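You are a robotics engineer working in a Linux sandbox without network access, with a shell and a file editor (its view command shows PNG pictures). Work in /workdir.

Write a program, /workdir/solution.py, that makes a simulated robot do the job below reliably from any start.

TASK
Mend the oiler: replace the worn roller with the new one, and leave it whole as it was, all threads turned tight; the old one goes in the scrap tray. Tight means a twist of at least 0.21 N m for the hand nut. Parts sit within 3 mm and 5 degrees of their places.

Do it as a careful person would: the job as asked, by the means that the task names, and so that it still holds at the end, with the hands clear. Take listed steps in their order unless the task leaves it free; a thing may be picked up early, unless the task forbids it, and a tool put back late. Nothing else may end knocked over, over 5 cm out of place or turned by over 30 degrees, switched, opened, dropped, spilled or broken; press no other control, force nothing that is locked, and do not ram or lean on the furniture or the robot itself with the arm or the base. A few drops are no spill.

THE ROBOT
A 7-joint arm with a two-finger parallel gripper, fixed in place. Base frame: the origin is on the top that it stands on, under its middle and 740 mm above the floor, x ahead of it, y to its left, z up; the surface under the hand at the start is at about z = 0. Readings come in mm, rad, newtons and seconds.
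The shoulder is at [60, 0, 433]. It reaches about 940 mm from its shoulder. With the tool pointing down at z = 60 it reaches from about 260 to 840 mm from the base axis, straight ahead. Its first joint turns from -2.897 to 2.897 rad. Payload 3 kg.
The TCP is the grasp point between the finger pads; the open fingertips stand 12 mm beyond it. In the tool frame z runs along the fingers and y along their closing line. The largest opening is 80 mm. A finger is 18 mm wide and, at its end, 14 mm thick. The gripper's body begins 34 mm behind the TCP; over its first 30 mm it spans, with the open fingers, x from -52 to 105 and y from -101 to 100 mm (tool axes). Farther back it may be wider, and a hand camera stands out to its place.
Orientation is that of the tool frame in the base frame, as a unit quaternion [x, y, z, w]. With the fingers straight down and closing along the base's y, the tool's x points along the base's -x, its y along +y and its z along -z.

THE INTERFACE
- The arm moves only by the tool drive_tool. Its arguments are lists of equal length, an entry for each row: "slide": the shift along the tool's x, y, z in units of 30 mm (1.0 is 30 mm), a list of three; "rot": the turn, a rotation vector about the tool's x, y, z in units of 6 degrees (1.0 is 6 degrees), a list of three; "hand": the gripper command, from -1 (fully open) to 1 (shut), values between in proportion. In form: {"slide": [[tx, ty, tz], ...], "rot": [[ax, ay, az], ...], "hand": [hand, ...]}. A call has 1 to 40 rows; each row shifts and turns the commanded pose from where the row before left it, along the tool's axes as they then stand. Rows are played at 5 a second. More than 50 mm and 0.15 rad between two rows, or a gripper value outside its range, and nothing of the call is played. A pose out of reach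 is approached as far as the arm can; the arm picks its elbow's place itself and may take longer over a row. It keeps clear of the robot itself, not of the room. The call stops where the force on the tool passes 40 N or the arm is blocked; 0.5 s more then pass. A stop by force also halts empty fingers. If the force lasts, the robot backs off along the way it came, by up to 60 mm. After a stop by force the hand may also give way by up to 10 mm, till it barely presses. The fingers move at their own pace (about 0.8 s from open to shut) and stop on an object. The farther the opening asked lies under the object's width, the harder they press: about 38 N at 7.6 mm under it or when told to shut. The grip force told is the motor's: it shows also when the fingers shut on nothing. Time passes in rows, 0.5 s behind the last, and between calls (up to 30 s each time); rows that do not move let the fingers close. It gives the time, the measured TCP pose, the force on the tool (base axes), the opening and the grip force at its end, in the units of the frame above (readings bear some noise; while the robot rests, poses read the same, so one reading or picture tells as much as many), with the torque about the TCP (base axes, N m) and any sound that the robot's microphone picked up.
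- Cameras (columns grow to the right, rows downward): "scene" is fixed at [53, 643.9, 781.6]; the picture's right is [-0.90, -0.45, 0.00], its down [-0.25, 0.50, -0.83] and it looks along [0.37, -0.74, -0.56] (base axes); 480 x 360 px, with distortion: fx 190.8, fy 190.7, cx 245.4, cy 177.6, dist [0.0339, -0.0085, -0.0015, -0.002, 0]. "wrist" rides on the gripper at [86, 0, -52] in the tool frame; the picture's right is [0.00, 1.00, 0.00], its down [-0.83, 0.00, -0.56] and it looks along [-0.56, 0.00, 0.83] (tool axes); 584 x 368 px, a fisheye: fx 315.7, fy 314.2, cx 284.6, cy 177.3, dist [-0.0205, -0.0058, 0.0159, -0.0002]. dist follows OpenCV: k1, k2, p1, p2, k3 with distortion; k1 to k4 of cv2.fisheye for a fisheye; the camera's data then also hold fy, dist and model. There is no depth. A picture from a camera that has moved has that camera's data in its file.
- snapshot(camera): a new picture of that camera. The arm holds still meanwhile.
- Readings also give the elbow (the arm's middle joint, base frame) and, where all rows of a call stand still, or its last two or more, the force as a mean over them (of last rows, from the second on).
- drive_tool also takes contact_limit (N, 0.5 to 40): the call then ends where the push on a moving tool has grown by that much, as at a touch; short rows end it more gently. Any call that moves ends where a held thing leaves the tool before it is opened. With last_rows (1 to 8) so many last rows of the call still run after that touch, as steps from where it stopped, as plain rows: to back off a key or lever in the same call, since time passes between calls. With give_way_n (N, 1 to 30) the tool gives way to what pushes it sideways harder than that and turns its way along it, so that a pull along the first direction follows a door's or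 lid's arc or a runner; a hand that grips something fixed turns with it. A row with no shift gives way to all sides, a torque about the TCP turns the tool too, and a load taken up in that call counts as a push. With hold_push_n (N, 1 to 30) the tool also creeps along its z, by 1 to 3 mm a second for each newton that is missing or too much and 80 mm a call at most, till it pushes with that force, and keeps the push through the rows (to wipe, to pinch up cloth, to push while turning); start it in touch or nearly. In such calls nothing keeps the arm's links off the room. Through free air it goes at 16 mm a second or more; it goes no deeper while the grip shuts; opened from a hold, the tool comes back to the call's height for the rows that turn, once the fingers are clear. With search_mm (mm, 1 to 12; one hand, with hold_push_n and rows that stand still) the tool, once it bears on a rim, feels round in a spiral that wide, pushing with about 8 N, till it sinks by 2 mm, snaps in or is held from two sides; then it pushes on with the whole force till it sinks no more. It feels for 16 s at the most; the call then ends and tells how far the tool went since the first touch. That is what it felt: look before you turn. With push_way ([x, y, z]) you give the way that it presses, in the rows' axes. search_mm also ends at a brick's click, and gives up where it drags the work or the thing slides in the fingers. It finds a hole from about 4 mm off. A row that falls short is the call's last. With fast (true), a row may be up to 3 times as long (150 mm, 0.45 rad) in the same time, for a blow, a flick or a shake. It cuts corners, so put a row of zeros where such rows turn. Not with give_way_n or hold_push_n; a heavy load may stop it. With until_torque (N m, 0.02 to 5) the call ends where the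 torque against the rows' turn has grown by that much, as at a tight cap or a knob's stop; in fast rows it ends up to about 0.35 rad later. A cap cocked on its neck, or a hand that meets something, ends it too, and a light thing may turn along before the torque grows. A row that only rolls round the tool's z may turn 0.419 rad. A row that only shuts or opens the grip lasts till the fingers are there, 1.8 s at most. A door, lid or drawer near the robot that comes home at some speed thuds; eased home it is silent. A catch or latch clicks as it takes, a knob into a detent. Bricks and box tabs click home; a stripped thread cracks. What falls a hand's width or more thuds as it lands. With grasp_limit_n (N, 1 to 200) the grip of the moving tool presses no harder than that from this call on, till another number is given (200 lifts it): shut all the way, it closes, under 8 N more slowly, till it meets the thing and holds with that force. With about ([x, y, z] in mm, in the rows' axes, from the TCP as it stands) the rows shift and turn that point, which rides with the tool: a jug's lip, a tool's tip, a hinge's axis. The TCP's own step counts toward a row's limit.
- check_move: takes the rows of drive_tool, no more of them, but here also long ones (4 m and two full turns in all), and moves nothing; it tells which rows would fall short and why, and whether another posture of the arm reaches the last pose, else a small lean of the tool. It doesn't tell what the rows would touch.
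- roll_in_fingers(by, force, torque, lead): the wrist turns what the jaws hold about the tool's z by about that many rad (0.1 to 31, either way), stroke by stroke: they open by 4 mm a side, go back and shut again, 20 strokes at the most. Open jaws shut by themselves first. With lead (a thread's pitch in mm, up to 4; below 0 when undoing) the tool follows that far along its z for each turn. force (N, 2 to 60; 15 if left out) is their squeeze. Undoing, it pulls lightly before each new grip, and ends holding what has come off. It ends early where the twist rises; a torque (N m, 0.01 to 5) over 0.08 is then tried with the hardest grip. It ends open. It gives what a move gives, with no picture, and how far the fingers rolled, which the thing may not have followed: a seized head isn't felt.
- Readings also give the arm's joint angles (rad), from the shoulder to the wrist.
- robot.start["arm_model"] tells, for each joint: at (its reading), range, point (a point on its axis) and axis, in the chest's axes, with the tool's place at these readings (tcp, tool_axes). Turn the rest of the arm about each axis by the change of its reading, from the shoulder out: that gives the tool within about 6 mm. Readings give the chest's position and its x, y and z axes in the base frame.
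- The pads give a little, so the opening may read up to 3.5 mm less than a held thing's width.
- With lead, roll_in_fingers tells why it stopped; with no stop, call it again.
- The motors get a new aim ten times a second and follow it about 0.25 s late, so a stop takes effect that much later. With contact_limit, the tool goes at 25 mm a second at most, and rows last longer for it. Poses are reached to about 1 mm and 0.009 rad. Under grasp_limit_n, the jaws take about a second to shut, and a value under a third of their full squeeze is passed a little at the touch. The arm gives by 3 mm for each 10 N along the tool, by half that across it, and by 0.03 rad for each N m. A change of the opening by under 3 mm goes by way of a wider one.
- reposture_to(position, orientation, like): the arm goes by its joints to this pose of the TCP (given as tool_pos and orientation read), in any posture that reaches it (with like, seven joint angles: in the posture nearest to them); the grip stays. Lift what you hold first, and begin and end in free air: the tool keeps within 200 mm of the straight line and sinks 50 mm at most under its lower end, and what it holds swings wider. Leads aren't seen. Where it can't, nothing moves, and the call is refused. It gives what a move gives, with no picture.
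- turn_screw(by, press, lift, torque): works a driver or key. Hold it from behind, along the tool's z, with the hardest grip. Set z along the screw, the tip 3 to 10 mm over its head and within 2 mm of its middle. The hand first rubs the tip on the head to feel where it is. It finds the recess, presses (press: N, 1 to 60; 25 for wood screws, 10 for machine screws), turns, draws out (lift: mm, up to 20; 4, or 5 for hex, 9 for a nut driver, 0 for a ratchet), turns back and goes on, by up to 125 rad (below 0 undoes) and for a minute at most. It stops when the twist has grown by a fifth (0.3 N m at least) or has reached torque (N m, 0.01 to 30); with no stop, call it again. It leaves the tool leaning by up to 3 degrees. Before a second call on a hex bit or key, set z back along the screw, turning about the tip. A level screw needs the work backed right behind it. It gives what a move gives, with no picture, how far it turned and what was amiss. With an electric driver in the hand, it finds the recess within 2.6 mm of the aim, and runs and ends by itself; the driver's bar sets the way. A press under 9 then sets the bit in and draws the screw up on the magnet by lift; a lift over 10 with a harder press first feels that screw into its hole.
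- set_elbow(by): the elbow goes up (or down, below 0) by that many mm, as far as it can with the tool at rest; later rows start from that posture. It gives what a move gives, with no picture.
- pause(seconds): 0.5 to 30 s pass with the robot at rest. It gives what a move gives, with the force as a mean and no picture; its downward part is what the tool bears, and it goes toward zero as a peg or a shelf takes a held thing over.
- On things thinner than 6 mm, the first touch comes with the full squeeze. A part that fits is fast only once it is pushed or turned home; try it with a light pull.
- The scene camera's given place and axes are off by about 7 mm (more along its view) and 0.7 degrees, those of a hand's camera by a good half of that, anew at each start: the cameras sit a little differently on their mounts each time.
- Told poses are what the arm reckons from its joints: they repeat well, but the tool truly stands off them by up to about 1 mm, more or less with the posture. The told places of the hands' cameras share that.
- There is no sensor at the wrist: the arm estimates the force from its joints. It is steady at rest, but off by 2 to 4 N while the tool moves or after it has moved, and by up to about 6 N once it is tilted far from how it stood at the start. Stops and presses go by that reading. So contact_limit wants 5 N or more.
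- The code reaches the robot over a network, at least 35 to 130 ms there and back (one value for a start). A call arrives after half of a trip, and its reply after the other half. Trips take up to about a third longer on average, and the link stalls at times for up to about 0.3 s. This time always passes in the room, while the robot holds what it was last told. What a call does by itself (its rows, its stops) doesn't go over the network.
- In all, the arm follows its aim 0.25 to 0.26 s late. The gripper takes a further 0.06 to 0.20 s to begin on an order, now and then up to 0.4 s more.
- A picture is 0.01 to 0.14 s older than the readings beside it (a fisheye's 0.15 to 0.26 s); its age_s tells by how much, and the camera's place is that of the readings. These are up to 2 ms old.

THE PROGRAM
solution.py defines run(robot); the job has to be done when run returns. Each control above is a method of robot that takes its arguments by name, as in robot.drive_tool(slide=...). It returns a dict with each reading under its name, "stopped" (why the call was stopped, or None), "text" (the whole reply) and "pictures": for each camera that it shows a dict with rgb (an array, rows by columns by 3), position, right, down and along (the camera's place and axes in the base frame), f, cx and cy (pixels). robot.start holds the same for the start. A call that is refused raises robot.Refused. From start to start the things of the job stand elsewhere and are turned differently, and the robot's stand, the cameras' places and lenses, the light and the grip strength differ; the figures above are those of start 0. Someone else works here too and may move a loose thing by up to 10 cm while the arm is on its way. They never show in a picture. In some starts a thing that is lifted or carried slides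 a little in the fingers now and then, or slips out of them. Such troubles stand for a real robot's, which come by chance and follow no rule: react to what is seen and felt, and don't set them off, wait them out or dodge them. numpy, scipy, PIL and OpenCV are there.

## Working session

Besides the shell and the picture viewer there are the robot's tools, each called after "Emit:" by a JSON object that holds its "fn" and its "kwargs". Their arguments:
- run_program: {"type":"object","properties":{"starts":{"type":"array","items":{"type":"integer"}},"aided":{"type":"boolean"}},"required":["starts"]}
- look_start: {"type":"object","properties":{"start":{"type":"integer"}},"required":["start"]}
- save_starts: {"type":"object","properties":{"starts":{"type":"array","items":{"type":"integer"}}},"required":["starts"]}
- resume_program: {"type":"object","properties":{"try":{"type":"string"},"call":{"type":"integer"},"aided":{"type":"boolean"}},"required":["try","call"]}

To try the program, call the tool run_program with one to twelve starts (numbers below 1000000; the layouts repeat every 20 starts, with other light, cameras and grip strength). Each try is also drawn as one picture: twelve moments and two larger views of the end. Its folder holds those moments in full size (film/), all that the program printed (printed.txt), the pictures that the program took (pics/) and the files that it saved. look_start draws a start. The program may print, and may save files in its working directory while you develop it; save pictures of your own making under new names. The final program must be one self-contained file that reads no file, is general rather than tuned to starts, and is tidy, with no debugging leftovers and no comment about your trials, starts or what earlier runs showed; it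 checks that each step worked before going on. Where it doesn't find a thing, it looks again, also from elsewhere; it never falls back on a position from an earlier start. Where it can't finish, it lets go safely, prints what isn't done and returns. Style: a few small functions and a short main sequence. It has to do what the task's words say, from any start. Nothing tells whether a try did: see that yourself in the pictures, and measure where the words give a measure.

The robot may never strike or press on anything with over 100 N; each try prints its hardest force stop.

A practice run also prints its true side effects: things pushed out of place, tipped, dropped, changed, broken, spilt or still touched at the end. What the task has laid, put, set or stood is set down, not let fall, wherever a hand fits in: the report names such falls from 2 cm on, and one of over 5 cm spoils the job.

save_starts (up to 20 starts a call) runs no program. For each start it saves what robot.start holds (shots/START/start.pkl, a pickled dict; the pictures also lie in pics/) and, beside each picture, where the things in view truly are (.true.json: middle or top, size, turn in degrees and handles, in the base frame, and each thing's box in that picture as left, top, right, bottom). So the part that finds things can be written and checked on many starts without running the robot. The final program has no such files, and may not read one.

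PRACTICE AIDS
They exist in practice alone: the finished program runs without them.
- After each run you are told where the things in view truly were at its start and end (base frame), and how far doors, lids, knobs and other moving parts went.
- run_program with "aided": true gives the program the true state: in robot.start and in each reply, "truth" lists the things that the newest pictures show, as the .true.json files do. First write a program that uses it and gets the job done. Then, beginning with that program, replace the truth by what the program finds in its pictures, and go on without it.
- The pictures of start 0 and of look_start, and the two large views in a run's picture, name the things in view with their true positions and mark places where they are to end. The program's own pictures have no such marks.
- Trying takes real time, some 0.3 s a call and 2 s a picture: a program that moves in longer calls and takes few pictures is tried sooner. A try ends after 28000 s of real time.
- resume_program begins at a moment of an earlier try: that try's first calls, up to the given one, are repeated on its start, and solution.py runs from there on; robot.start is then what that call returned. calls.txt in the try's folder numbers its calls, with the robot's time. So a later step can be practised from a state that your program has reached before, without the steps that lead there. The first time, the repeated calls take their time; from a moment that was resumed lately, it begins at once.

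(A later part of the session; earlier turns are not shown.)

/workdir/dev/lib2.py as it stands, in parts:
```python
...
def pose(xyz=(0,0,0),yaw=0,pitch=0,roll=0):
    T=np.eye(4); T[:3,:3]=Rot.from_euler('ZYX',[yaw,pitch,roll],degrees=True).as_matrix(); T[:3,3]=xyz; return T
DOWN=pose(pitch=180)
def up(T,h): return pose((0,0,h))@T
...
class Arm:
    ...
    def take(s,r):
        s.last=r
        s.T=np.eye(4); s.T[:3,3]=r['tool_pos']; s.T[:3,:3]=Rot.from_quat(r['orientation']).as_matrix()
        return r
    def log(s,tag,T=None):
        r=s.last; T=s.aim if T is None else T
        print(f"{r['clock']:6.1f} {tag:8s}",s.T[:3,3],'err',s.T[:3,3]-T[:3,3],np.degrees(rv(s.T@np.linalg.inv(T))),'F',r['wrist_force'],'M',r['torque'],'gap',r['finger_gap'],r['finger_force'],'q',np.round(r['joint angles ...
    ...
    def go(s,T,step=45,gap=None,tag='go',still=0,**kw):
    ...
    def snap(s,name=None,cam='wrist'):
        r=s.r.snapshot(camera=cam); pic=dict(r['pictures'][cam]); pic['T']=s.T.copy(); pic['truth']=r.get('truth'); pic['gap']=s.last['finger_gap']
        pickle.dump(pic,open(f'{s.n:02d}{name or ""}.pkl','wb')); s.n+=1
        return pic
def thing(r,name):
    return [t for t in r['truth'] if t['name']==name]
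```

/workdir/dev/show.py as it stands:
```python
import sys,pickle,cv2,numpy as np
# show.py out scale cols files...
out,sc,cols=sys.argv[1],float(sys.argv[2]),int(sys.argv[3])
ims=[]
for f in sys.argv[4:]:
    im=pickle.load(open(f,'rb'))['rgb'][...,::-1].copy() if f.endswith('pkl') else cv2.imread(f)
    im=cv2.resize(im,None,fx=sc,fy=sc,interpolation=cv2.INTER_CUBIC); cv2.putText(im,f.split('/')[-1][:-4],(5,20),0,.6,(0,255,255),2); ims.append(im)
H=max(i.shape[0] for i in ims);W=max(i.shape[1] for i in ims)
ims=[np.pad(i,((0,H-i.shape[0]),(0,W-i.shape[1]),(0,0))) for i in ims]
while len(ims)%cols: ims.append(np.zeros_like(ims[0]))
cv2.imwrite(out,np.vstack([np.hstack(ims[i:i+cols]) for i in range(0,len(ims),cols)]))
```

Emit:
{"fn": "resume_program", "kwargs": {"try": "runs/006_start7", "call": 145, "aided": true}}

```text
start 7: the program crashed; ended at 366 s after 91 calls; force stops 1, the hardest at 40 N; side effects: oil nut0 is still touched; picture: runs/008_start7/film.png
truly, at the start (base frame, mm): new roller middle [378.0, 247.0, 21.0], turned 102.0 degrees; pressure roller middle [550.0, 145.0, 79.0], turned 0.0 degrees; oil bar middle [550.0, 145.0, 126.0], turned 0.0 degrees; hand nut middle [470.0, 145.0, 122.0], turned 0.0 degrees; hand nut middle [630.0, 145.0, 122.0], turned 0.0 degrees; worn roller middle [550.0, 145.0, 37.0], turned 0.0 degrees; scrap tray top [825.0, 235.0, 4.0], turned -3.0 degrees; leaflet middle [489.0, 454.0, 133.0], turned 0.0 degrees
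truly, at the end (base frame, mm): new roller middle [378.0, 247.0, 21.0], turned 102.0 degrees; pressure roller middle [553.0, 144.0, 99.0], turned -1.0 degrees; oil bar middle [553.0, 144.0, 161.0], turned 1.0 degrees; hand nut middle [468.0, 144.0, 148.0], turned 64.0 degrees; hand nut middle [451.0, -55.0, 8.0], turned -144.0 degrees; worn roller middle [550.0, 145.0, 37.0], turned 0.0 degrees; scrap tray top [825.0, 235.0, 4.0], turned -3.0 degrees; leaflet middle [489.0, 454.0, 133.0], turned 0.0 degrees; scrap tray middle [825.0, 235.0, 18.0], turned -3.0 degrees
 0.74  0.01  2.37 -0.37  0.04  0.18]  
 357.6 go       [508.2 -54.5  14.8] err [-1.8  0.5  0.3] [-0.23  0.34 -0.23] F [0.0, 1.3, 2.5] M [-0.09, -0.05, 0.07] gap 43.9 0.1 q [-0.2   0.76  0.01  2.36 -0.37  0.03  0.18]  
 358.6 grip     [508.1 -55.   14.9] err [-1.9  0.   0.4] [-0.23  0.23 -0.11] F [-0.8, 1.1, 0.6] M [-0.18, -0.09, -0.06] gap 27.3 39.0 q [-0.2   0.76  0.01  2.36 -0.37  0.03  0.18]  
 360.0 go       [508.5 -54.7 184. ] err [-1.5  0.3  0. ] [-0.23  0.34 -0.11] F [0.1, 0.5, 0.0] M [0.14, 0.12, -0.05] gap 27.3 39.2 q [-0.42  0.24  0.26  2.55 -0.19  0.37  0.02]  
 361.7 go       [469.7 145.7 181.8] err [-0.3  0.7  0.3] [-0.34  0.23 -0.23] F [0.4, -0.3, 0.7] M [0.17, 0.02, -0.21] gap 27.3 38.4 q [-0.1   0.23  0.4   2.6  -0.26  0.35  0.54]  
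 364.4 roll     [469.9 145.3 182. ] err [-0.1  0.3  0.5] [-0.07  0.22 -0.45] F [0.1, 1.0, -0.1] M [-0.01, -0.12, 0.01] gap 27.3 39.5 q [-0.82  0.46  1.03  2.54 -0.88  0.52 -2.77]  
 365.5 go       [470.3 145.3 154.3] err [0.3 0.3 6.8] [-0.13  0.44 -0.71] F [-0.6, 0.6, 4.3] M [-0.22, -0.05, -0.08] gap 27.3 39.1 q [-0.71  0.53  0.89  2.51 -0.98  0.49 -2.69] stopped in row 1: the force on the tool passed its limit at  
clock: 365.5
tool_pos: [470.3, 145.3, 154.3]
orientation: [0.958, 0.288, -0.004, 0.0]
wrist_force: [-0.6, 0.6, 4.3]
torque: [-0.22, -0.05, -0.08]
finger_gap: 27.3
finger_force: 39.1
joint angles: [-0.714, 0.529, 0.894, 2.508, -0.984, 0.494, -2.691]
elbow: [256.1, -85.1, 680.0]
joints allow a turn about the tool's z of: [6.283, -1.047]
chest position: [-0.0, 0.2, 432.9]
chest axes: [[1.0, 0.0, 0.0001], [0.0, 1.0, 0.0], [-0.0001, 0.0, 1.0]]
stops so far: 1, the hardest at 40 N
stopped in row 1: the force on the tool passed its limit at 40 N (the readings are from after the stop); the commanded pose is now the measured one
Traceback (most recent call last):
  File "solution.py", line 95, in run
    a.go(up(Q,6)); a.snap('nut'); a.go(up(Q,-6),contact_limit=6,step=2,tag='touch'); a.snap('nut'); tr(robot.snapshot(camera='wrist'),'hand nut')
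    ~~~~^^^^^^^^^
  File "solution.py", line 46, in go
    if bad and 'contact_limit' not in kw: print(r['text']); raise RuntimeError('stopped')
                                                            ^^^^^^^^^^^^^^^^^^^^^^^^^^^^^
RuntimeError: stopped
```

```bash
cd /workdir && cut -c1-250 runs/008_start7/printed.txt | sed 's/ q \[[^]]*\]//' | head -120; python3 dev/show.py pics/a.png 1.1 3 runs/008_start7/*.pkl
```

```text
 284.4 go       [587.2 145.9 263. ] err [ 0.9 -0.2  0.3] [ 0.11 -0.   -0.03] F [1.7, 0.0, 0.9] M [0.12, 0.01, -0.41] gap 79.6 0.0  
 286.0 go       [735.1  35.  195.5] err [ 0.1  0.5 -0.5] [-0.09  0.62  0.13] F [-0.4, 1.7, 1.2] M [-0.32, -0.2, 0.03] gap 59.4 0.2  
 287.5 go       [734.1  33.8  46.2] err [-0.9 -0.7  0.2] [-0.23  0.51  0.04] F [0.3, 0.1, -0.3] M [0.07, -0.06, -0.12] gap 59.4 0.0  
 288.5 go       [734.1  33.7  25.8] err [-0.9 -0.8 -0.2] [-0.23  0.39  0.04] F [0.5, -0.4, 1.6] M [0.04, 0.1, -0.11] gap 59.4 0.0  
 289.7 grip     [734.1  34.1  26. ] err [-0.9 -0.4  0. ] [-0.23  0.51  0.04] F [1.5, -0.7, 1.5] M [0.13, 0.29, -0.17] gap 39.7 38.7  
 291.3 go       [734.8  34.2 195.2] err [-0.2 -0.3 -0.8] [-0.23  0.73  0.04] F [-0.4, 0.7, -4.2] M [-0.07, 0.01, -0.42] gap 39.7 38.7  
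 293.4 go       [535.  144.7 194.7] err [ 0.  -0.3  0.7] [-0.23  0.28  0.04] F [0.8, -1.3, -2.9] M [0.32, 0.19, -0.23] gap 39.7 39.4  
 294.3 go       [534.8 145.  133.9] err [-0.2  0.  -0.1] [-0.23  0.39  0.04] F [-1.9, -0.5, -4.2] M [0.02, -0.1, -0.06] gap 39.7 38.9  
   truth [([556.0, 145.0, 129.0], 0.0, 0)]
 295.3 go       [534.8 144.7 134.1] err [-1.2 -0.3  0.1] [-0.32  0.39  0.17] F [-6.6, 0.7, -2.4] M [-0.12, -0.12, -0.07] gap 39.7 39.1  
 296.6 1,0      [534.2 144.3 130.2] err [-1.8 -0.7 12.2] [-0.34  0.28  0.06] F [-3.8, -0.9, -1.8] M [0.15, -0.08, -0.28] gap 39.7 39.2 stopped in row 4: the force on the tool changed by as much a 
 297.4 go       [534.8 144.9 133. ] err [-1.2 -0.1 -1. ] [-0.06  0.51 -0.34] F [-5.6, -1.5, -3.8] M [-0.05, 0.29, -0.2] gap 39.7 38.8  
 298.1 go       [534.9 144.7 133.1] err [-1.7 -0.3 -0.9] [-0.04  0.39 -0.23] F [-10.3, -1.2, -0.9] M [0.02, 0.13, -0.27] gap 39.7 38.9  
 299.3 1.6,0    [534.5 145.  132.5] err [-2.1  0.  14.5] [-0.06  0.17 -0.34] F [0.1, 0.4, -4.5] M [0.02, 0.15, -0.25] gap 39.7 38.6 stopped in row 3: the force on the tool changed by as much a 
 300.1 go       [534.6 144.4 133. ] err [-2.  -0.6 -1. ] [-0.25  0.15 -0.07] F [-3.4, -1.1, -3.0] M [0.08, 0.14, -0.27] gap 39.7 39.1  
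 300.9 go       [534.4 144.7 133.5] err [ 0.4 -0.3 -0.5] [-0.21 -0.19  0.15] F [0.3, 0.3, -2.8] M [-0.09, -0.07, -0.13] gap 39.7 39.0  
 302.7 -1,0     [533.2 145.3 118.4] err [-0.8  0.3  0.4] [-0.11 -0.66  0.02] F [-4.0, 0.0, 1.4] M [0.07, -0.21, -0.02] gap 39.7 38.9  
 303.4 go       [533.7 145.1 133.6] err [-0.3  0.1 -0.4] [-0.21  0.04  0.15] F [-1.7, -0.6, -4.3] M [0.24, -0.05, -0.34] gap 39.7 39.4  
 304.2 go       [533.6 145.1 133.1] err [ 0.2  0.1 -0.9] [-0.21 -0.19  0.15] F [0.1, 0.2, -4.7] M [0.07, 0.06, -0.09] gap 39.7 38.8  
 306.0 -1.6,0   [533.3 144.9 119.1] err [-0.1 -0.1  1.1] [-0.09 -0.77  0.13] F [0.0, 0.3, 0.4] M [0.08, 0.03, -0.08] gap 39.7 38.7  
 306.8 go       [533.1 145.5 133.2] err [-0.3  0.5 -0.8] [-0.23 -0.08  0.04] F [1.3, -1.2, -3.0] M [0.22, 0.11, -0.12] gap 39.7 39.3  
 307.6 go       [533.6 147.  132.9] err [-1.4  0.  -1.1] [-0.25 -0.08 -0.07] F [-2.3, -1.8, -0.3] M [-0.06, 0.16, -0.45] gap 39.7 39.3  
 308.6 0,2      [533.4 146.9 132.2] err [-1.6 -0.1 14.2] [-0.21 -0.19  0.15] F [-3.9, 0.1, -1.1] M [-0.09, -0.16, -0.23] gap 39.7 39.0 stopped in row 2: the force on the tool changed by as much a 
 309.4 go       [533.9 147.4 133. ] err [-1.1  0.4 -1. ] [ 0.21  0.39 -0.15] F [-7.7, -0.6, -2.3] M [0.02, 0.08, -0.19] gap 39.7 39.4  
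 310.2 go       [533.9 147.8 133. ] err [-1.1 -0.7 -1. ] [ 0.15  0.39 -0.49] F [-6.9, -0.9, -3.2] M [0.02, -0.02, -0.2] gap 39.7 39.2  
 311.4 0,3.5    [533.6 148.1 131.1] err [-1.4 -0.4 13.1] [ 0.15 -0.08 -0.49] F [0.6, -2.3, -1.6] M [0.12, 0.04, -0.06] gap 39.7 38.9 stopped in row 3: the force on the tool changed by as much a 
 312.2 go       [533.6 148.4 133.6] err [-1.4 -0.1 -0.4] [-0.   -0.08  0.  ] F [-4.1, 1.0, -4.8] M [-0.04, 0.01, -0.19] gap 39.7 39.0  
 313.0 go       [533.4 147.2 131.8] err [-3.6  2.2  1.8] [ 0.12 -0.66  0.68] F [-13.3, 2.5, 2.7] M [0.16, -0.37, 0.23] gap 39.7 38.5  
clock: 317.5
tool_pos: [529.1, 144.3, 117.5]
orientation: [0.02, 0.982, -0.006, -0.186]
wrist_force: [-0.1, 1.4, -2.4]
mean force: [-0.93, -0.21, 1.93]
torque: [0.06, -0.16, 0.04]
finger_gap: 39.7
finger_force: 39.2
joint angles: [-0.133, 0.625, 0.389, 2.115, -0.199, 0.82, 0.435]
elbow: [309.0, -1.0, 644.9]
joints allow a turn about the tool's z of: [2.443, -4.538]
the tool went since the first touch: [-4.1, -3.0, -14.0]
chest position: [-0.0, 0.2, 432.9]
chest axes: [[1.0, 0.0, -0.0001], [0.0, 1.0, 0.0], [0.0001, 0.0, 1.0]]
stopped in row 2: it sank and bears again, or is held from two sides; the commanded pose is now the measured one
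 317.5 search   [529.1 144.3 117.5] err [0. 0. 0.] [ 0. -0.  0.] F [-0.1, 1.4, -2.4] M [0.06, -0.16, 0.04] gap 39.7 39.2 stopped in row 2: it sank and bears again, or is held from t 
   truth [([550.0, 143.0, 116.0], -2.0, 7)]
 318.7 go       [530.3 144.3 117. ] err [ 1.2  0.  35. ] [ 0.02 -0.36  0.12] F [1.1, -0.7, -2.5] M [0.31, 0.04, -0.09] gap 39.7 38.9 stopped in row 2: the force on the tool changed by as much a 
   truth [([551.0, 143.0, 115.0], -2.0, 7)]
 319.8 grip     [530.4 144.2 116.9] err [ 0.1 -0.1 -0.1] [ 0.12  0.47 -0.03] F [0.8, 0.1, 0.1] M [-0.1, 0.09, -0.13] gap 59.6 0.0  
 320.9 go       [534.8 145.2 193.6] err [-0.2  0.2 -0.4] [-0.11  0.15  0.02] F [0.4, -0.4, 0.2] M [0.31, 0.08, -0.18] gap 59.6 0.3  
   truth [([553.0, 144.0, 100.0], -1.0, 20)]
 322.2 go       [550.5  16.6 197.1] err [0.  0.6 0.1] [0.   0.46 0.  ] F [-1.4, 0.7, -1.1] M [0.09, -0.15, -0.03] gap 59.6 0.0  
 323.6 go       [549.5  15.8  57.8] err [-1.  -0.2  0.8] [-0.11  0.34  0.11] F [0.5, -0.5, 1.4] M [0.19, 0.17, -0.17] gap 59.6 0.0  
 324.5 go       [549.7  15.   36.9] err [-0.8 -1.  -0.1] [-0.11  0.34 -0.  ] F [-0.2, -0.1, 0.5] M [0.11, -0.03, -0.14] gap 59.6 0.1  
 325.7 grip     [549.5  15.4  37. ] err [-1.  -0.6  0. ] [-0.11  0.34 -0.  ] F [-0.3, 0.0, 1.7] M [0.1, 0.01, 0.01] gap 29.8 39.0  
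 327.2 go       [550.   16.4 196.8] err [-0.5  0.4 -0.2] [-0.11  0.34 -0.  ] F [0.2, -0.8, -3.4] M [0.08, 0.0, -0.14] gap 29.8 38.8  
 328.4 go       [550.  145.9 197. ] err [0.  0.9 0. ] [-0.11  0.34 -0.  ] F [-0.5, 0.4, -2.3] M [0.07, -0.16, -0.09] gap 29.8 38.8  
 329.2 go       [550.  145.2 173.1] err [0.  0.2 4.1] [-0.11  0.    0.11] F [-4.1, -0.6, 9.2] M [0.02, -0.08, 0.04] gap 29.8 39.0  
   truth [([553.0, 145.0, 161.0], 1.0, 6)]
 330.1 go       [550.1 145.3 173.2] err [-0.9  0.3  4.2] [-0.11  0.11  0.11] F [-6.3, -0.1, 10.1] M [-0.23, 0.08, -0.06] gap 29.8 38.8  
 331.2 1,0      [550.2 145.3 173.2] err [-0.8  0.3 19.2] [-0.11  0.34 -0.  ] F [-0.4, -0.1, -1.3] M [0.14, -0.03, -0.01] gap 29.8 38.7 stopped in row 2: the force on the tool changed by as much a 
 332.0 go       [550.7 145.3 173.3] err [-0.3  0.3  4.3] [-0.11  0.23  0.11] F [-6.8, 0.3, 9.3] M [0.17, -0.01, -0.03] gap 29.8 39.1  
 332.8 go       [552.2 145.7 173.4] err [0.2 0.7 4.4] [-0.11  0.23  0.11] F [-5.5, 0.8, 8.9] M [-0.1, -0.33, -0.03] gap 29.8 38.8  
 333.8 2,0      [552.3 145.6 173.4] err [ 0.3  0.6 19.4] [-0.11  0.34 -0.  ] F [-0.4, 0.5, -1.1] M [-0.03, 0.1, -0.05] gap 29.8 38.9 stopped in row 2: the force on the tool changed by as much a 
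 334.6 go       [552.4 145.3 173.4] err [0.4 0.3 4.4] [0.34 0.   0.11] F [-3.7, 2.7, 9.9] M [-0.05, 0.53, 0.05] gap 29.8 38.7  
 335.4 go       [551.9 144.9 173.3] err [ 2.9 -0.1  4.3] [ 0.46 -0.23  0.  ] F [3.1, 2.0, 8.8] M [0.1, 0.4, -0.06] gap 29.8 39.0  
 336.5 -1,0     [550.5 143.9 173.1] err [ 1.5 -1.1 19.1] [ 0.34 -0.23  0.  ] F [-1.4, 1.9, 0.2] M [-0.23, -0.12, -0.01] gap 29.8 39.0 stopped in row 3: the force on the tool changed by as much a 
 337.3 go       [549.5 145.3 172.9] err [0.5 0.3 3.9] [-0.23 -0.23 -0.  ] F [0.3, -0.4, 6.9] M [-0.27, 0.11, 0.03] gap 29.8 39.1  
 338.1 go       [549.3 145.4 172.9] err [1.3 0.4 3.9] [-0.23 -0.34 -0.  ] F [2.7, 0.7, 6.4] M [-0.23, 0.05, -0.13] gap 29.8 38.8  
 339.2 -2,0     [548.  145.5 172.9] err [ 0.   0.5 18.9] [-0.23 -0.11 -0.  ] F [0.4, 1.3, -2.2] M [-0.2, -0.15, -0.16] gap 29.8 39.6 stopped in row 2: the force on the tool changed by as much a 
 339.9 go       [547.6 145.3 172.7] err [-0.4  0.3  3.7] [-0.   -0.23  0.11] F [-0.8, 1.7, 7.4] M [-0.05, 0.11, 0.08] gap 29.8 39.2  
 340.7 go       [547.7 145.4 172.7] err [-2.3 -0.6  3.7] [-0.23 -0.23  0.11] F [-6.8, 0.3, 9.2] M [-0.04, -0.01, 0.16] gap 29.8 38.8  
 341.8 0,1      [548.6 145.4 172.8] err [-1.4 -0.6 18.8] [-0.23 -0.11 -0.  ] F [-2.0, -1.6, 3.4] M [0.17, 0.23, -0.01] gap 29.8 39.6 stopped in row 2: the force on the tool changed by as much a 
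 342.5 go       [549.3 145.8 172.8] err [-0.7 -0.2  3.8] [ 0.23  0.11 -0.11] F [-5.3, -1.7, 9.4] M [-0.01, 0.0, -0.03] gap 29.8 38.9  
 343.3 go       [549.4 146.  172.8] err [-0.6 -1.   3.8] [ 0.11  0.11 -0.23] F [-7.7, -3.0, 11.0] M [0.12, -0.16, 0.04] gap 29.8 39.0  
 344.4 0,2      [549.8 147.2 173. ] err [-0.2  0.2 19. ] [ 0.    0.11 -0.23] F [-0.1, 1.1, -1.5] M [-0.01, 0.0, 0.02] gap 29.8 38.9 stopped in row 3: the force on the tool changed by as much a 
 345.4 go       [550.1 147.2 173. ] err [0.1 0.2 4. ] [0.11 0.11 0.  ] F [-8.0, -0.1, 9.2] M [0.15, -0.27, -0.07] gap 29.8 39.2  
 346.2 go       [550.9 145.  172.9] err [0.9 2.  3.9] [0.23 0.   0.46] F [-2.5, 3.8, 8.4] M [0.08, 0.18, -0.16] gap 29.8 38.9  
 347.2 0,-2     [550.6 144.  173. ] err [ 0.6  1.  19. ] [ 0.23 -0.11  0.57] F [-0.5, 0.2, -2.8] M [0.14, -0.1, 0.0] gap 29.8 38.7 stopped in row 2: the force on the tool changed by as much a 
 348.0 go       [550.6 143.7 173. ] err [0.6 0.7 4. ] [ 0.34 -0.11  0.11] F [-2.2, 3.0, 7.9] M [0.32, 0.02, -0.05] gap 29.8 39.0  
 348.8 go       [550.6 144.1 173. ] err [ 0.6 -0.9  4. ] [ 0.23 -0.11  0.  ] F [0.3, -0.6, 8.0] M [0.11, 0.3, 0.07] gap 29.8 39.1  
 349.8 go       [550.5 144.1 173. ] err [ 0.5 -0.9 36. ] [ 0.11 -0.11 -0.11] F [-0.2, -0.4, -2.1] M [0.0, 0.1, 0.03] gap 29.8 38.4 stopped in row 2: the force on the tool changed by as much a 
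   truth [([553.0, 144.0, 161.0], 1.0, 6)]
 351.2 grip     [549.6 144.4 172.9] err [-0.9  0.3 -0.1] [ 0.12  0.46 -0.34] F [0.8, 0.3, 0.8] M [0.16, 0.07, -0.22] gap 59.8 0.1  
 352.0 go       [550.1 145.4 198.9] err [ 0.1  0.4 -0.1] [-0.23  0.23 -0.11] F [1.8, 0.2, -0.6] M [0.13, 0.15, -0.17] gap 59.8 0.1  
   truth [([553.0, 144.0, 161.0], 1.0, 6)]
 353.7 go       [508.6 -54.1 194. ] err [-1.4  0.9  0. ] [-0.11  0.23 -0.  ] F [0.8, 2.7, 0.4] M [-0.23, 0.1, -0.02] gap 59.8 0.0  
 355.1 go       [508.4 -55.4  54.5] err [-1.6 -0.4  0.5] [-0.23  0.34 -0.23] F [1.2, 2.0, 1.6] M [-0.29, -0.25, 0.0] gap 59.8 0.1  
   truth [([510.0, -55.0, 8.0], -150.0, 0), ([451.0, -55.0, 8.0], -144.0, 0)]
 356.6 go       [507.9 -55.2  23.9] err [-2.1 -0.2 -0.1] [-0.23  0.34 -0.23] F [0.8, 1.8, 1.2] M [-0.17, 0.01, -0.22] gap 43.9 0.2  
 357.6 go       [508.2 -54.5  14.8] err [-1.8  0.5  0.3] [-0.23  0.34 -0.23] F [0.0, 1.3, 2.5] M [-0.09, -0.05, 0.07] gap 43.9 0.1  
 358.6 grip     [508.1 -55.   14.9] err [-1.9  0.   0.4] [-0.23  0.23 -0.11] F [-0.8, 1.1, 0.6] M [-0.18, -0.09, -0.06] gap 27.3 39.0  
 360.0 go       [508.5 -54.7 184. ] err [-1.5  0.3  0. ] [-0.23  0.34 -0.11] F [0.1, 0.5, 0.0] M [0.14, 0.12, -0.05] gap 27.3 39.2  
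 361.7 go       [469.7 145.7 181.8] err [-0.3  0.7  0.3] [-0.34  0.23 -0.23] F [0.4, -0.3, 0.7] M [0.17, 0.02, -0.21] gap 27.3 38.4  
 364.4 roll     [469.9 145.3 182. ] err [-0.1  0.3  0.5] [-0.07  0.22 -0.45] F [0.1, 1.0, -0.1] M [-0.01, -0.12, 0.01] gap 27.3 39.5  
 365.5 go       [470.3 145.3 154.3] err [0.3 0.3 6.8] [-0.13  0.44 -0.71] F [-0.6, 0.6, 4.3] M [-0.22, -0.05, -0.08] gap 27.3 39.1 stopped in row 1: the force on the tool passed its limit at  
clock: 365.5
tool_pos: [470.3, 145.3, 154.3]
orientation: [0.958, 0.288, -0.004, 0.0]
wrist_force: [-0.6, 0.6, 4.3]
torque: [-0.22, -0.05, -0.08]
finger_gap: 27.3
finger_force: 39.1
joint angles: [-0.714, 0.529, 0.894, 2.508, -0.984, 0.494, -2.691]
elbow: [256.1, -85.1, 680.0]
joints allow a turn about the tool's z of: [6.283, -1.047]
chest position: [-0.0, 0.2, 432.9]
chest axes: [[1.0, 0.0, 0.0001], [0.0, 1.0, 0.0], [-0.0001, 0.0, 1.0]]
stops so far: 1, the hardest at 40 N
stopped in row 1: the force on the tool passed its limit at 40 N (the readings are from after the stop); the commanded pose is now the measured one
Traceback (most recent call last):
  File "solution.py", line 95, in run
    a.go(up(Q,6)); a.snap('nut'); a.go(up(Q,-6),contact_limit=6,step=2,tag='touch'); a.snap('nut'); tr(robot.snapshot(camera='wrist'),'hand nut')
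    ~~~~^^^^^^^^^
  File "solution.py", line 46, in go
    if bad and 'contact_limit' not in kw: print(r['text']); raise RuntimeError('stopped')
                                                            ^^^^^^^^^^^^^^^^^^^^^^^^^^^^^
```

View /workdir/pics/a.png

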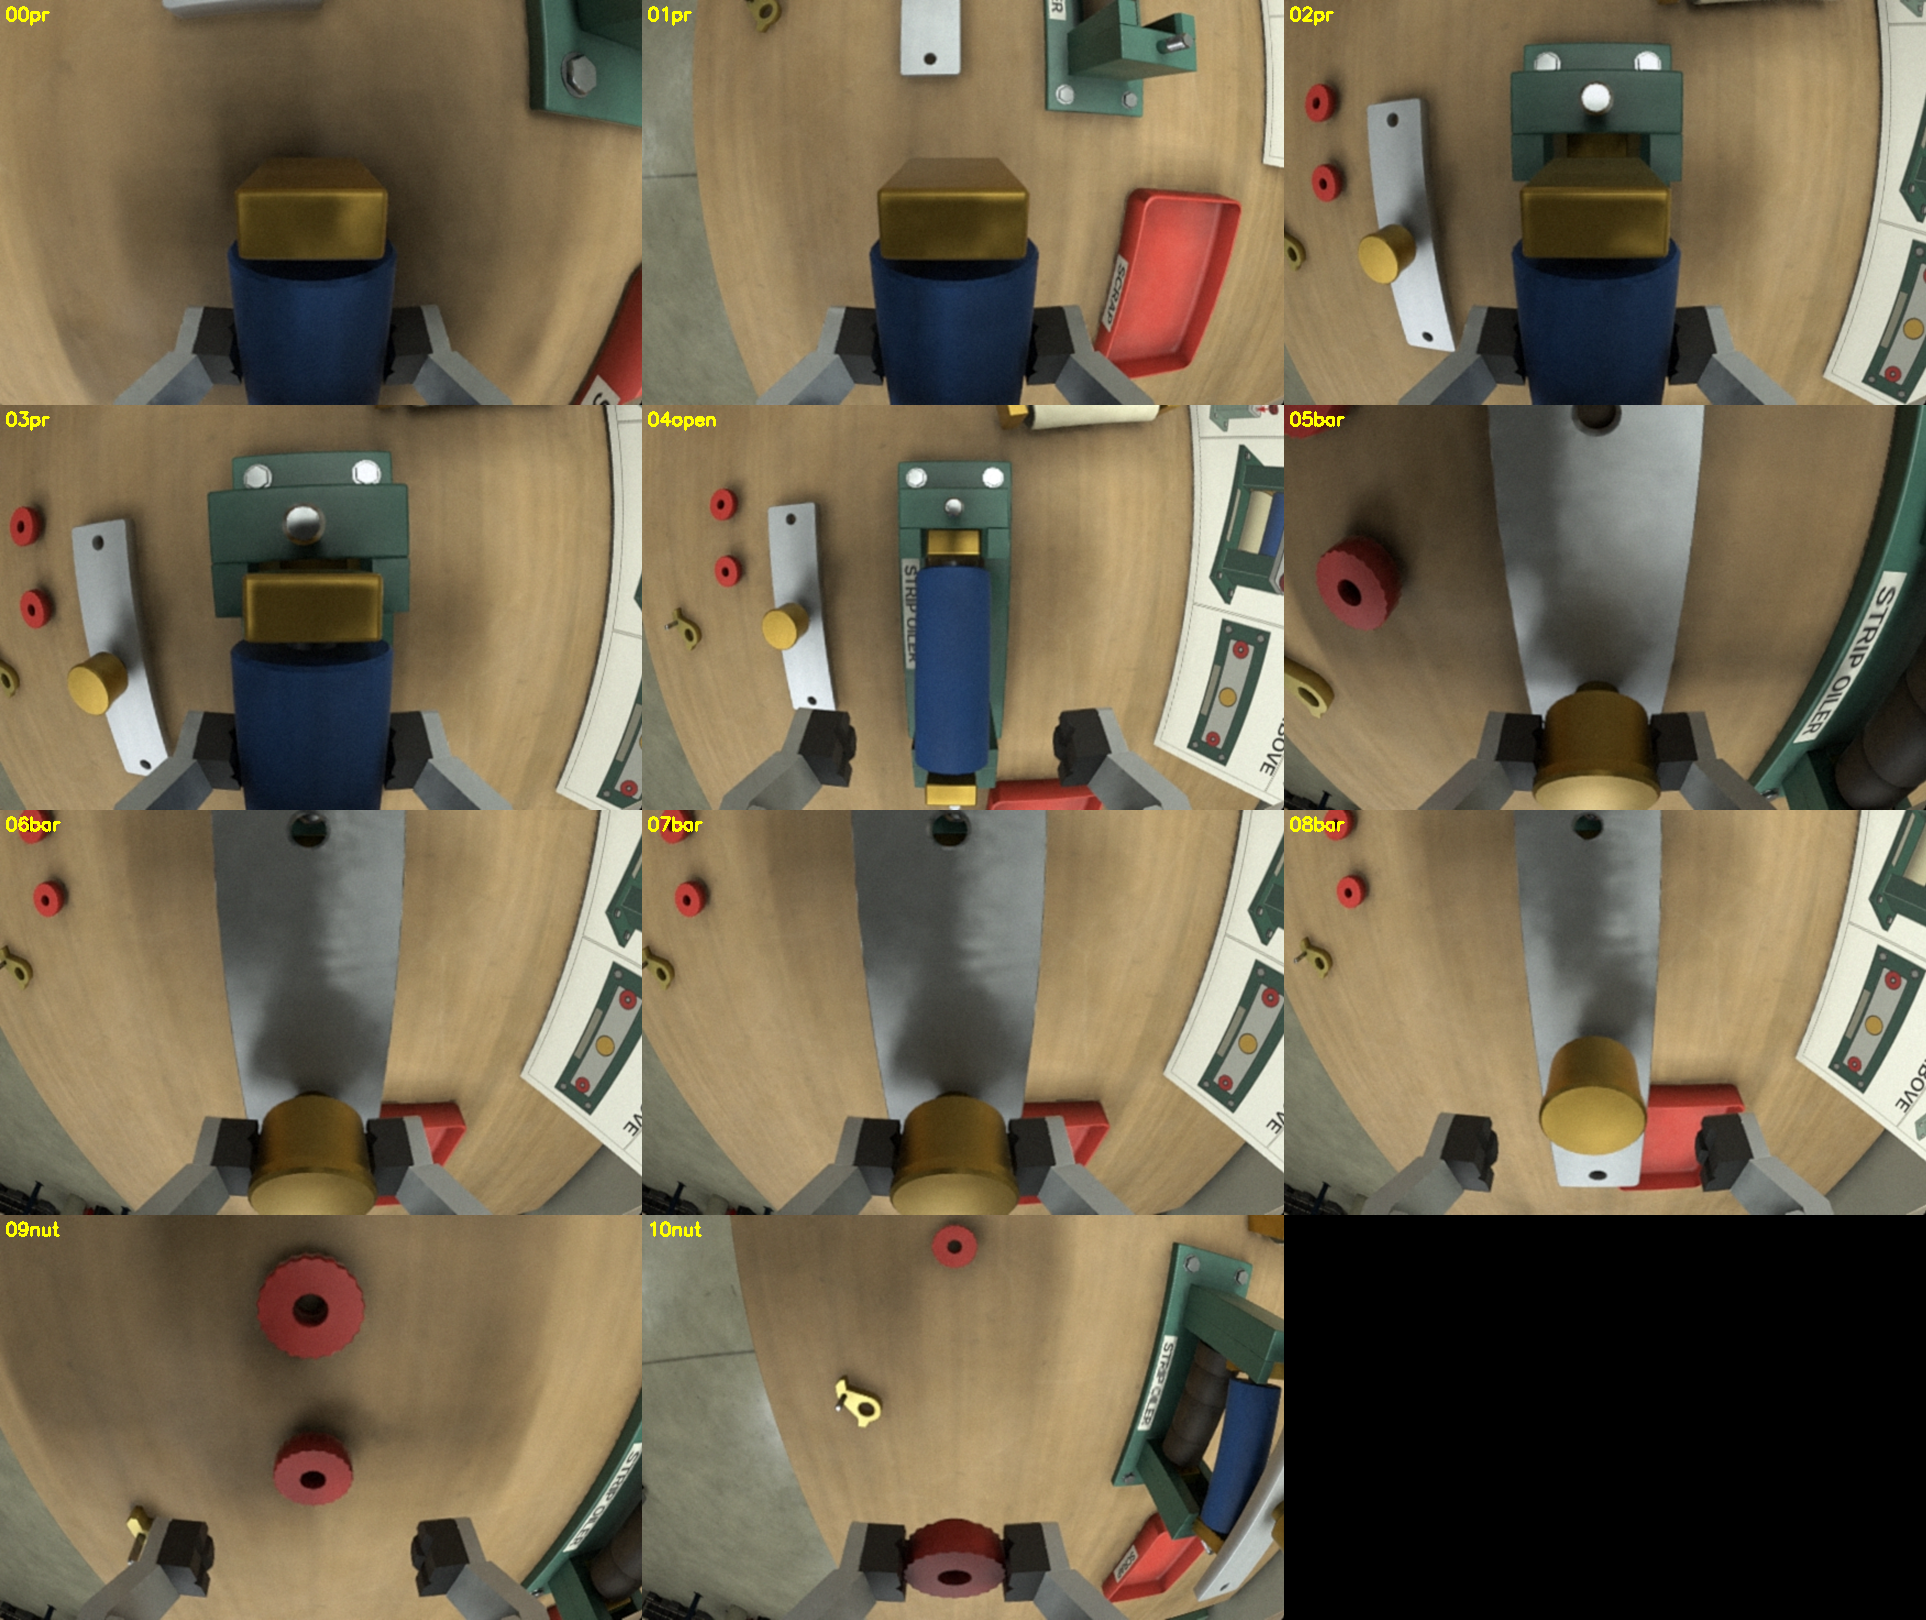

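```bash
cd /workdir && tail -12 runs/005_start7/calls.txt | cut -c1-200; grep -n "rif\|come off" runs/005_start7/printed.txt | cut -c1-250; cat > dev/e7.py <<'EOF'
def tr(r,name): print('   truth',[(t['centre'],t['yaw'],t['tilt']) for t in thing(r,name)])
def run(robot):
    a=Arm(robot); a.hand=1
    Z=[0,0,0]
    def rows(tag,R,**kw):
        r=a.take(robot.drive_tool(slide=[[0,0,x[0]/30] for x in R],rot=[[0,0,x[1]/np.radians(6)] for x in R],hand=[1-x[2]/40 for x in R],**kw))
        for x in R: a.aim=a.aim@pose((0,0,x[0]),yaw=np.degrees(x[1]))
        a.hand=1-R[-1][2]/40
        a.log(tag); print('      mean',r.get('mean force'))
        if r['stopped']: a.aim=a.T.copy(); print(r['stopped'])
        return r
    a.go(up(a.aim,15)); tr(robot.snapshot(camera='wrist'),'hand nut')
    az=np.degrees(np.arctan2(145,570))
    Q=pose((630,145,141),yaw=az+170)@DOWN
    a.go(up(Q,15)); 
    for k in range(3):
        e=up(Q,15)[:3,3]-a.T[:3,3]; a.go(pose(e)@a.aim,tag='settle'); print('    left',up(Q,15)[:3,3]-a.T[:3,3])
    a.snap('nut'); tr(robot.snapshot(camera='wrist'),'hand nut')
    a.go(up(Q,5)); a.go(up(Q,-10),contact_limit=6,step=2,tag='touch'); a.snap('nut'); tr(robot.snapshot(camera='wrist'),'hand nut')
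    for k in range(12):
        r=rows('turn',[(0,0,0),(1.5 if k==0 else 0,0,0)]+[(.08,.4,0)]*11+[(0,0,0)]*2,until_torque=.15)
        tr(robot.snapshot(camera='wrist'),'hand nut')
        if r['stopped']: break
        if k<2:
            rows('pull',[(-3.5,0,0)]+[(0,0,0)]*2); rows('back',[(3.5,0,0)])
        rows('reset',[(0,0,38)]+[(0,-.4,38)]*11)
    a.snap('nut')
    rows('reset',[(0,0,38)]+[(0,-.2,38)]*5+[(0,0,38),(0,0,0)])
    for i in range(14): rows('step',[(0,.05,0)]+[(0,0,0)]*2)
    tr(robot.snapshot(camera='wrist'),'hand nut')
    rows('reset',[(0,0,38)]+[(0,-.2,38)]*5)
    r=a.take(robot.roll_in_fingers(by=3,force=25,lead=1.25,torque=.3)); print(r['text']); a.aim=a.T.copy(); a.hand=-1
    a.go(up(a.aim,60)); tr(robot.snapshot(camera='wrist'),'hand nut')
EOF
cat dev/lib2.py dev/e7.py > solution.py
```

```text
95 187.6 s drive_tool
96 187.7 s snapshot
97 188.5 s drive_tool
98 191.5 s drive_tool
99 229.1 s roll_in_fingers
100 229.2 s snapshot
101 229.9 s drive_tool
102 230.0 s snapshot
103 234.4 s reposture_to
104 234.5 s snapshot
105 235.5 s reposture_to
106 236.5 s drive_tool
45: 112.4 rif      [469.6 145.1 140.1] err [0. 0. 0.] [ 0.  0. -0.] F [-1.0, -0.7, 0.4] M [0.05, -0.4, -0.14] gap 27.3 22.5 q [-0.67  0.56  0.83  2.5  -1.07  0.46 -3.17] it has come off its thread and is still held 
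46:-11.694 it has come off its thread and is still held
93: 229.1 rif      [629.8 145.5 140.2] err [0. 0. 0.] [ 0. -0. -0.] F [0.1, 0.1, -0.3] M [0.08, 0.04, -0.13] gap 27.3 23.3 q [-0.56  0.85  0.81  1.98 -0.94  0.74 -3.3 ] it has come off its thread and is still held 
94:-11.694 it has come off its thread and is still held
```

Emit:
{"fn": "resume_program", "kwargs": {"try": "runs/005_start7", "call": 101, "aided": true}}

```text
start 7: the program ran to its end; ended at 298 s after 48 calls; force stops 0; side effects: none; picture: runs/009_start7/film.png
truly, at the start (base frame, mm): new roller middle [378.0, 247.0, 21.0], turned 102.0 degrees; pressure roller middle [550.0, 145.0, 79.0], turned 0.0 degrees; oil bar middle [550.0, 145.0, 126.0], turned 0.0 degrees; hand nut middle [470.0, 145.0, 122.0], turned 0.0 degrees; hand nut middle [630.0, 145.0, 122.0], turned 0.0 degrees; worn roller middle [550.0, 145.0, 37.0], turned 0.0 degrees; scrap tray top [825.0, 235.0, 4.0], turned -3.0 degrees; leaflet middle [489.0, 454.0, 133.0], turned 0.0 degrees
truly, at the end (base frame, mm): new roller middle [378.0, 247.0, 21.0], turned 102.0 degrees; pressure roller middle [550.0, 145.0, 79.0], turned 0.0 degrees; oil bar middle [550.0, 145.0, 126.0], turned 0.0 degrees; hand nut middle [510.0, -55.0, 8.0], turned -150.0 degrees; hand nut middle [630.0, 145.0, 126.0], turned 154.0 degrees; worn roller middle [550.0, 145.0, 37.0], turned 0.0 degrees; scrap tray top [825.0, 235.0, 4.0], turned -3.0 degrees; scrap tray middle [825.0, 235.0, 18.0], turned -3.0 degrees; leaflet middle [489.0, 454.0, 133.0], turned 0.0 degrees
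 0.72  1.98 -0.88  0.69 -3.06]  
      mean [-1.21, 0.14, -0.14]
 279.4 step     [630.3 145.2 130.3] err [-0.3  0.3 -0.1] [ 0.05  0.07 -0.19] F [0.3, -1.3, -0.6] M [0.32, 0.03, -0.03] gap 26.9 38.9 q [-0.48  0.82  0.72  1.98 -0.87  0.68 -3.01]  
      mean [0.26, -1.16, -0.34]
 280.6 step     [630.3 145.2 130.3] err [-0.3  0.3 -0.1] [0.05 0.08 0.25] F [0.1, -0.2, 0.7] M [0.13, -0.14, -0.03] gap 26.9 39.7 q [-0.47  0.82  0.71  1.98 -0.86  0.68 -2.97]  
      mean [0.37, -0.32, 0.58]
 281.7 step     [630.3 145.2 130.3] err [-0.3  0.3 -0.1] [0.17 0.11 0.35] F [-0.1, 1.8, 0.1] M [-0.06, -0.05, 0.02] gap 26.9 39.3 q [-0.46  0.81  0.7   1.98 -0.85  0.67 -2.93]  
      mean [-0.04, 1.95, 0.03]
 282.9 step     [630.3 145.1 130.3] err [-0.3  0.2 -0.1] [ 0.17  0.12 -0.12] F [0.1, -0.1, 0.8] M [-0.06, -0.03, 0.15] gap 26.9 39.0 q [-0.46  0.81  0.69  1.98 -0.84  0.67 -2.88]  
      mean [0.13, 0.08, 0.92]
 284.1 step     [630.3 145.1 130.3] err [-0.3  0.2 -0.1] [ 0.18  0.12 -0.09] F [0.3, 0.2, -0.1] M [0.0, 0.05, -0.04] gap 26.9 38.8 q [-0.45  0.8   0.69  1.98 -0.83  0.66 -2.83]  
      mean [0.21, 0.18, -0.17]
 285.3 step     [630.3 145.1 130.3] err [-0.3  0.2 -0.1] [0.19 0.12 0.05] F [0.0, 1.3, 0.6] M [0.04, 0.01, -0.01] gap 26.9 38.9 q [-0.44  0.8   0.68  1.98 -0.83  0.66 -2.79]  
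      mean [0.01, 1.29, 0.86]
 286.5 step     [630.3 145.1 130.2] err [-0.3  0.2 -0.2] [0.19 0.12 0.24] F [0.3, 2.0, 1.1] M [-0.12, -0.06, 0.14] gap 26.9 38.9 q [-0.44  0.8   0.67  1.99 -0.82  0.66 -2.75]  
      mean [0.16, 1.86, 1.2]
   truth [([510.0, -55.0, 8.0], -150.0, 0), ([630.0, 145.0, 126.0], -35.0, 0)]
 288.5 reset    [630.  145.6 130.5] err [-0.6  0.7  0.1] [ 0.15 -0.18  0.4 ] F [-0.1, 0.6, 0.5] M [0.06, 0.07, -0.04] gap 37.8 0.1 q [-0.58  0.9   0.84  1.97 -1.01  0.76 -3.65]  
      mean None
clock: 296.9
tool_pos: [629.8, 144.4, 130.4]
orientation: [-0.687, 0.726, -0.001, -0.001]
wrist_force: [-0.2, -0.4, -0.3]
mean force: [-0.27, -0.31, -0.48]
torque: [0.23, -0.17, -0.34]
finger_gap: 42.0
finger_force: 0.0
joint angles: [-0.075, 0.656, 0.304, 2.032, -0.386, 0.51, -1.005]
elbow: [315.9, 6.0, 636.0]
chest position: [-0.0, 0.2, 432.9]
chest axes: [[1.0, 0.0, 0.0], [0.0, 1.0, 0.0], [0.0, 0.0, 1.0]]
fingers rolled: 3.002
strokes: 2
 297.9 go       [628.9 143.5 190.8] err [-0.9 -0.9  0.4] [-0.  0. -0.] F [1.2, 0.9, -0.6] M [0.01, 0.13, -0.11] gap 80.0 0.1 q [-0.12  0.52  0.37  2.07 -0.32  0.61 -1.05]  
   truth [([510.0, -55.0, 8.0], -150.0, 0), ([630.0, 145.0, 126.0], 154.0, 0)]
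```

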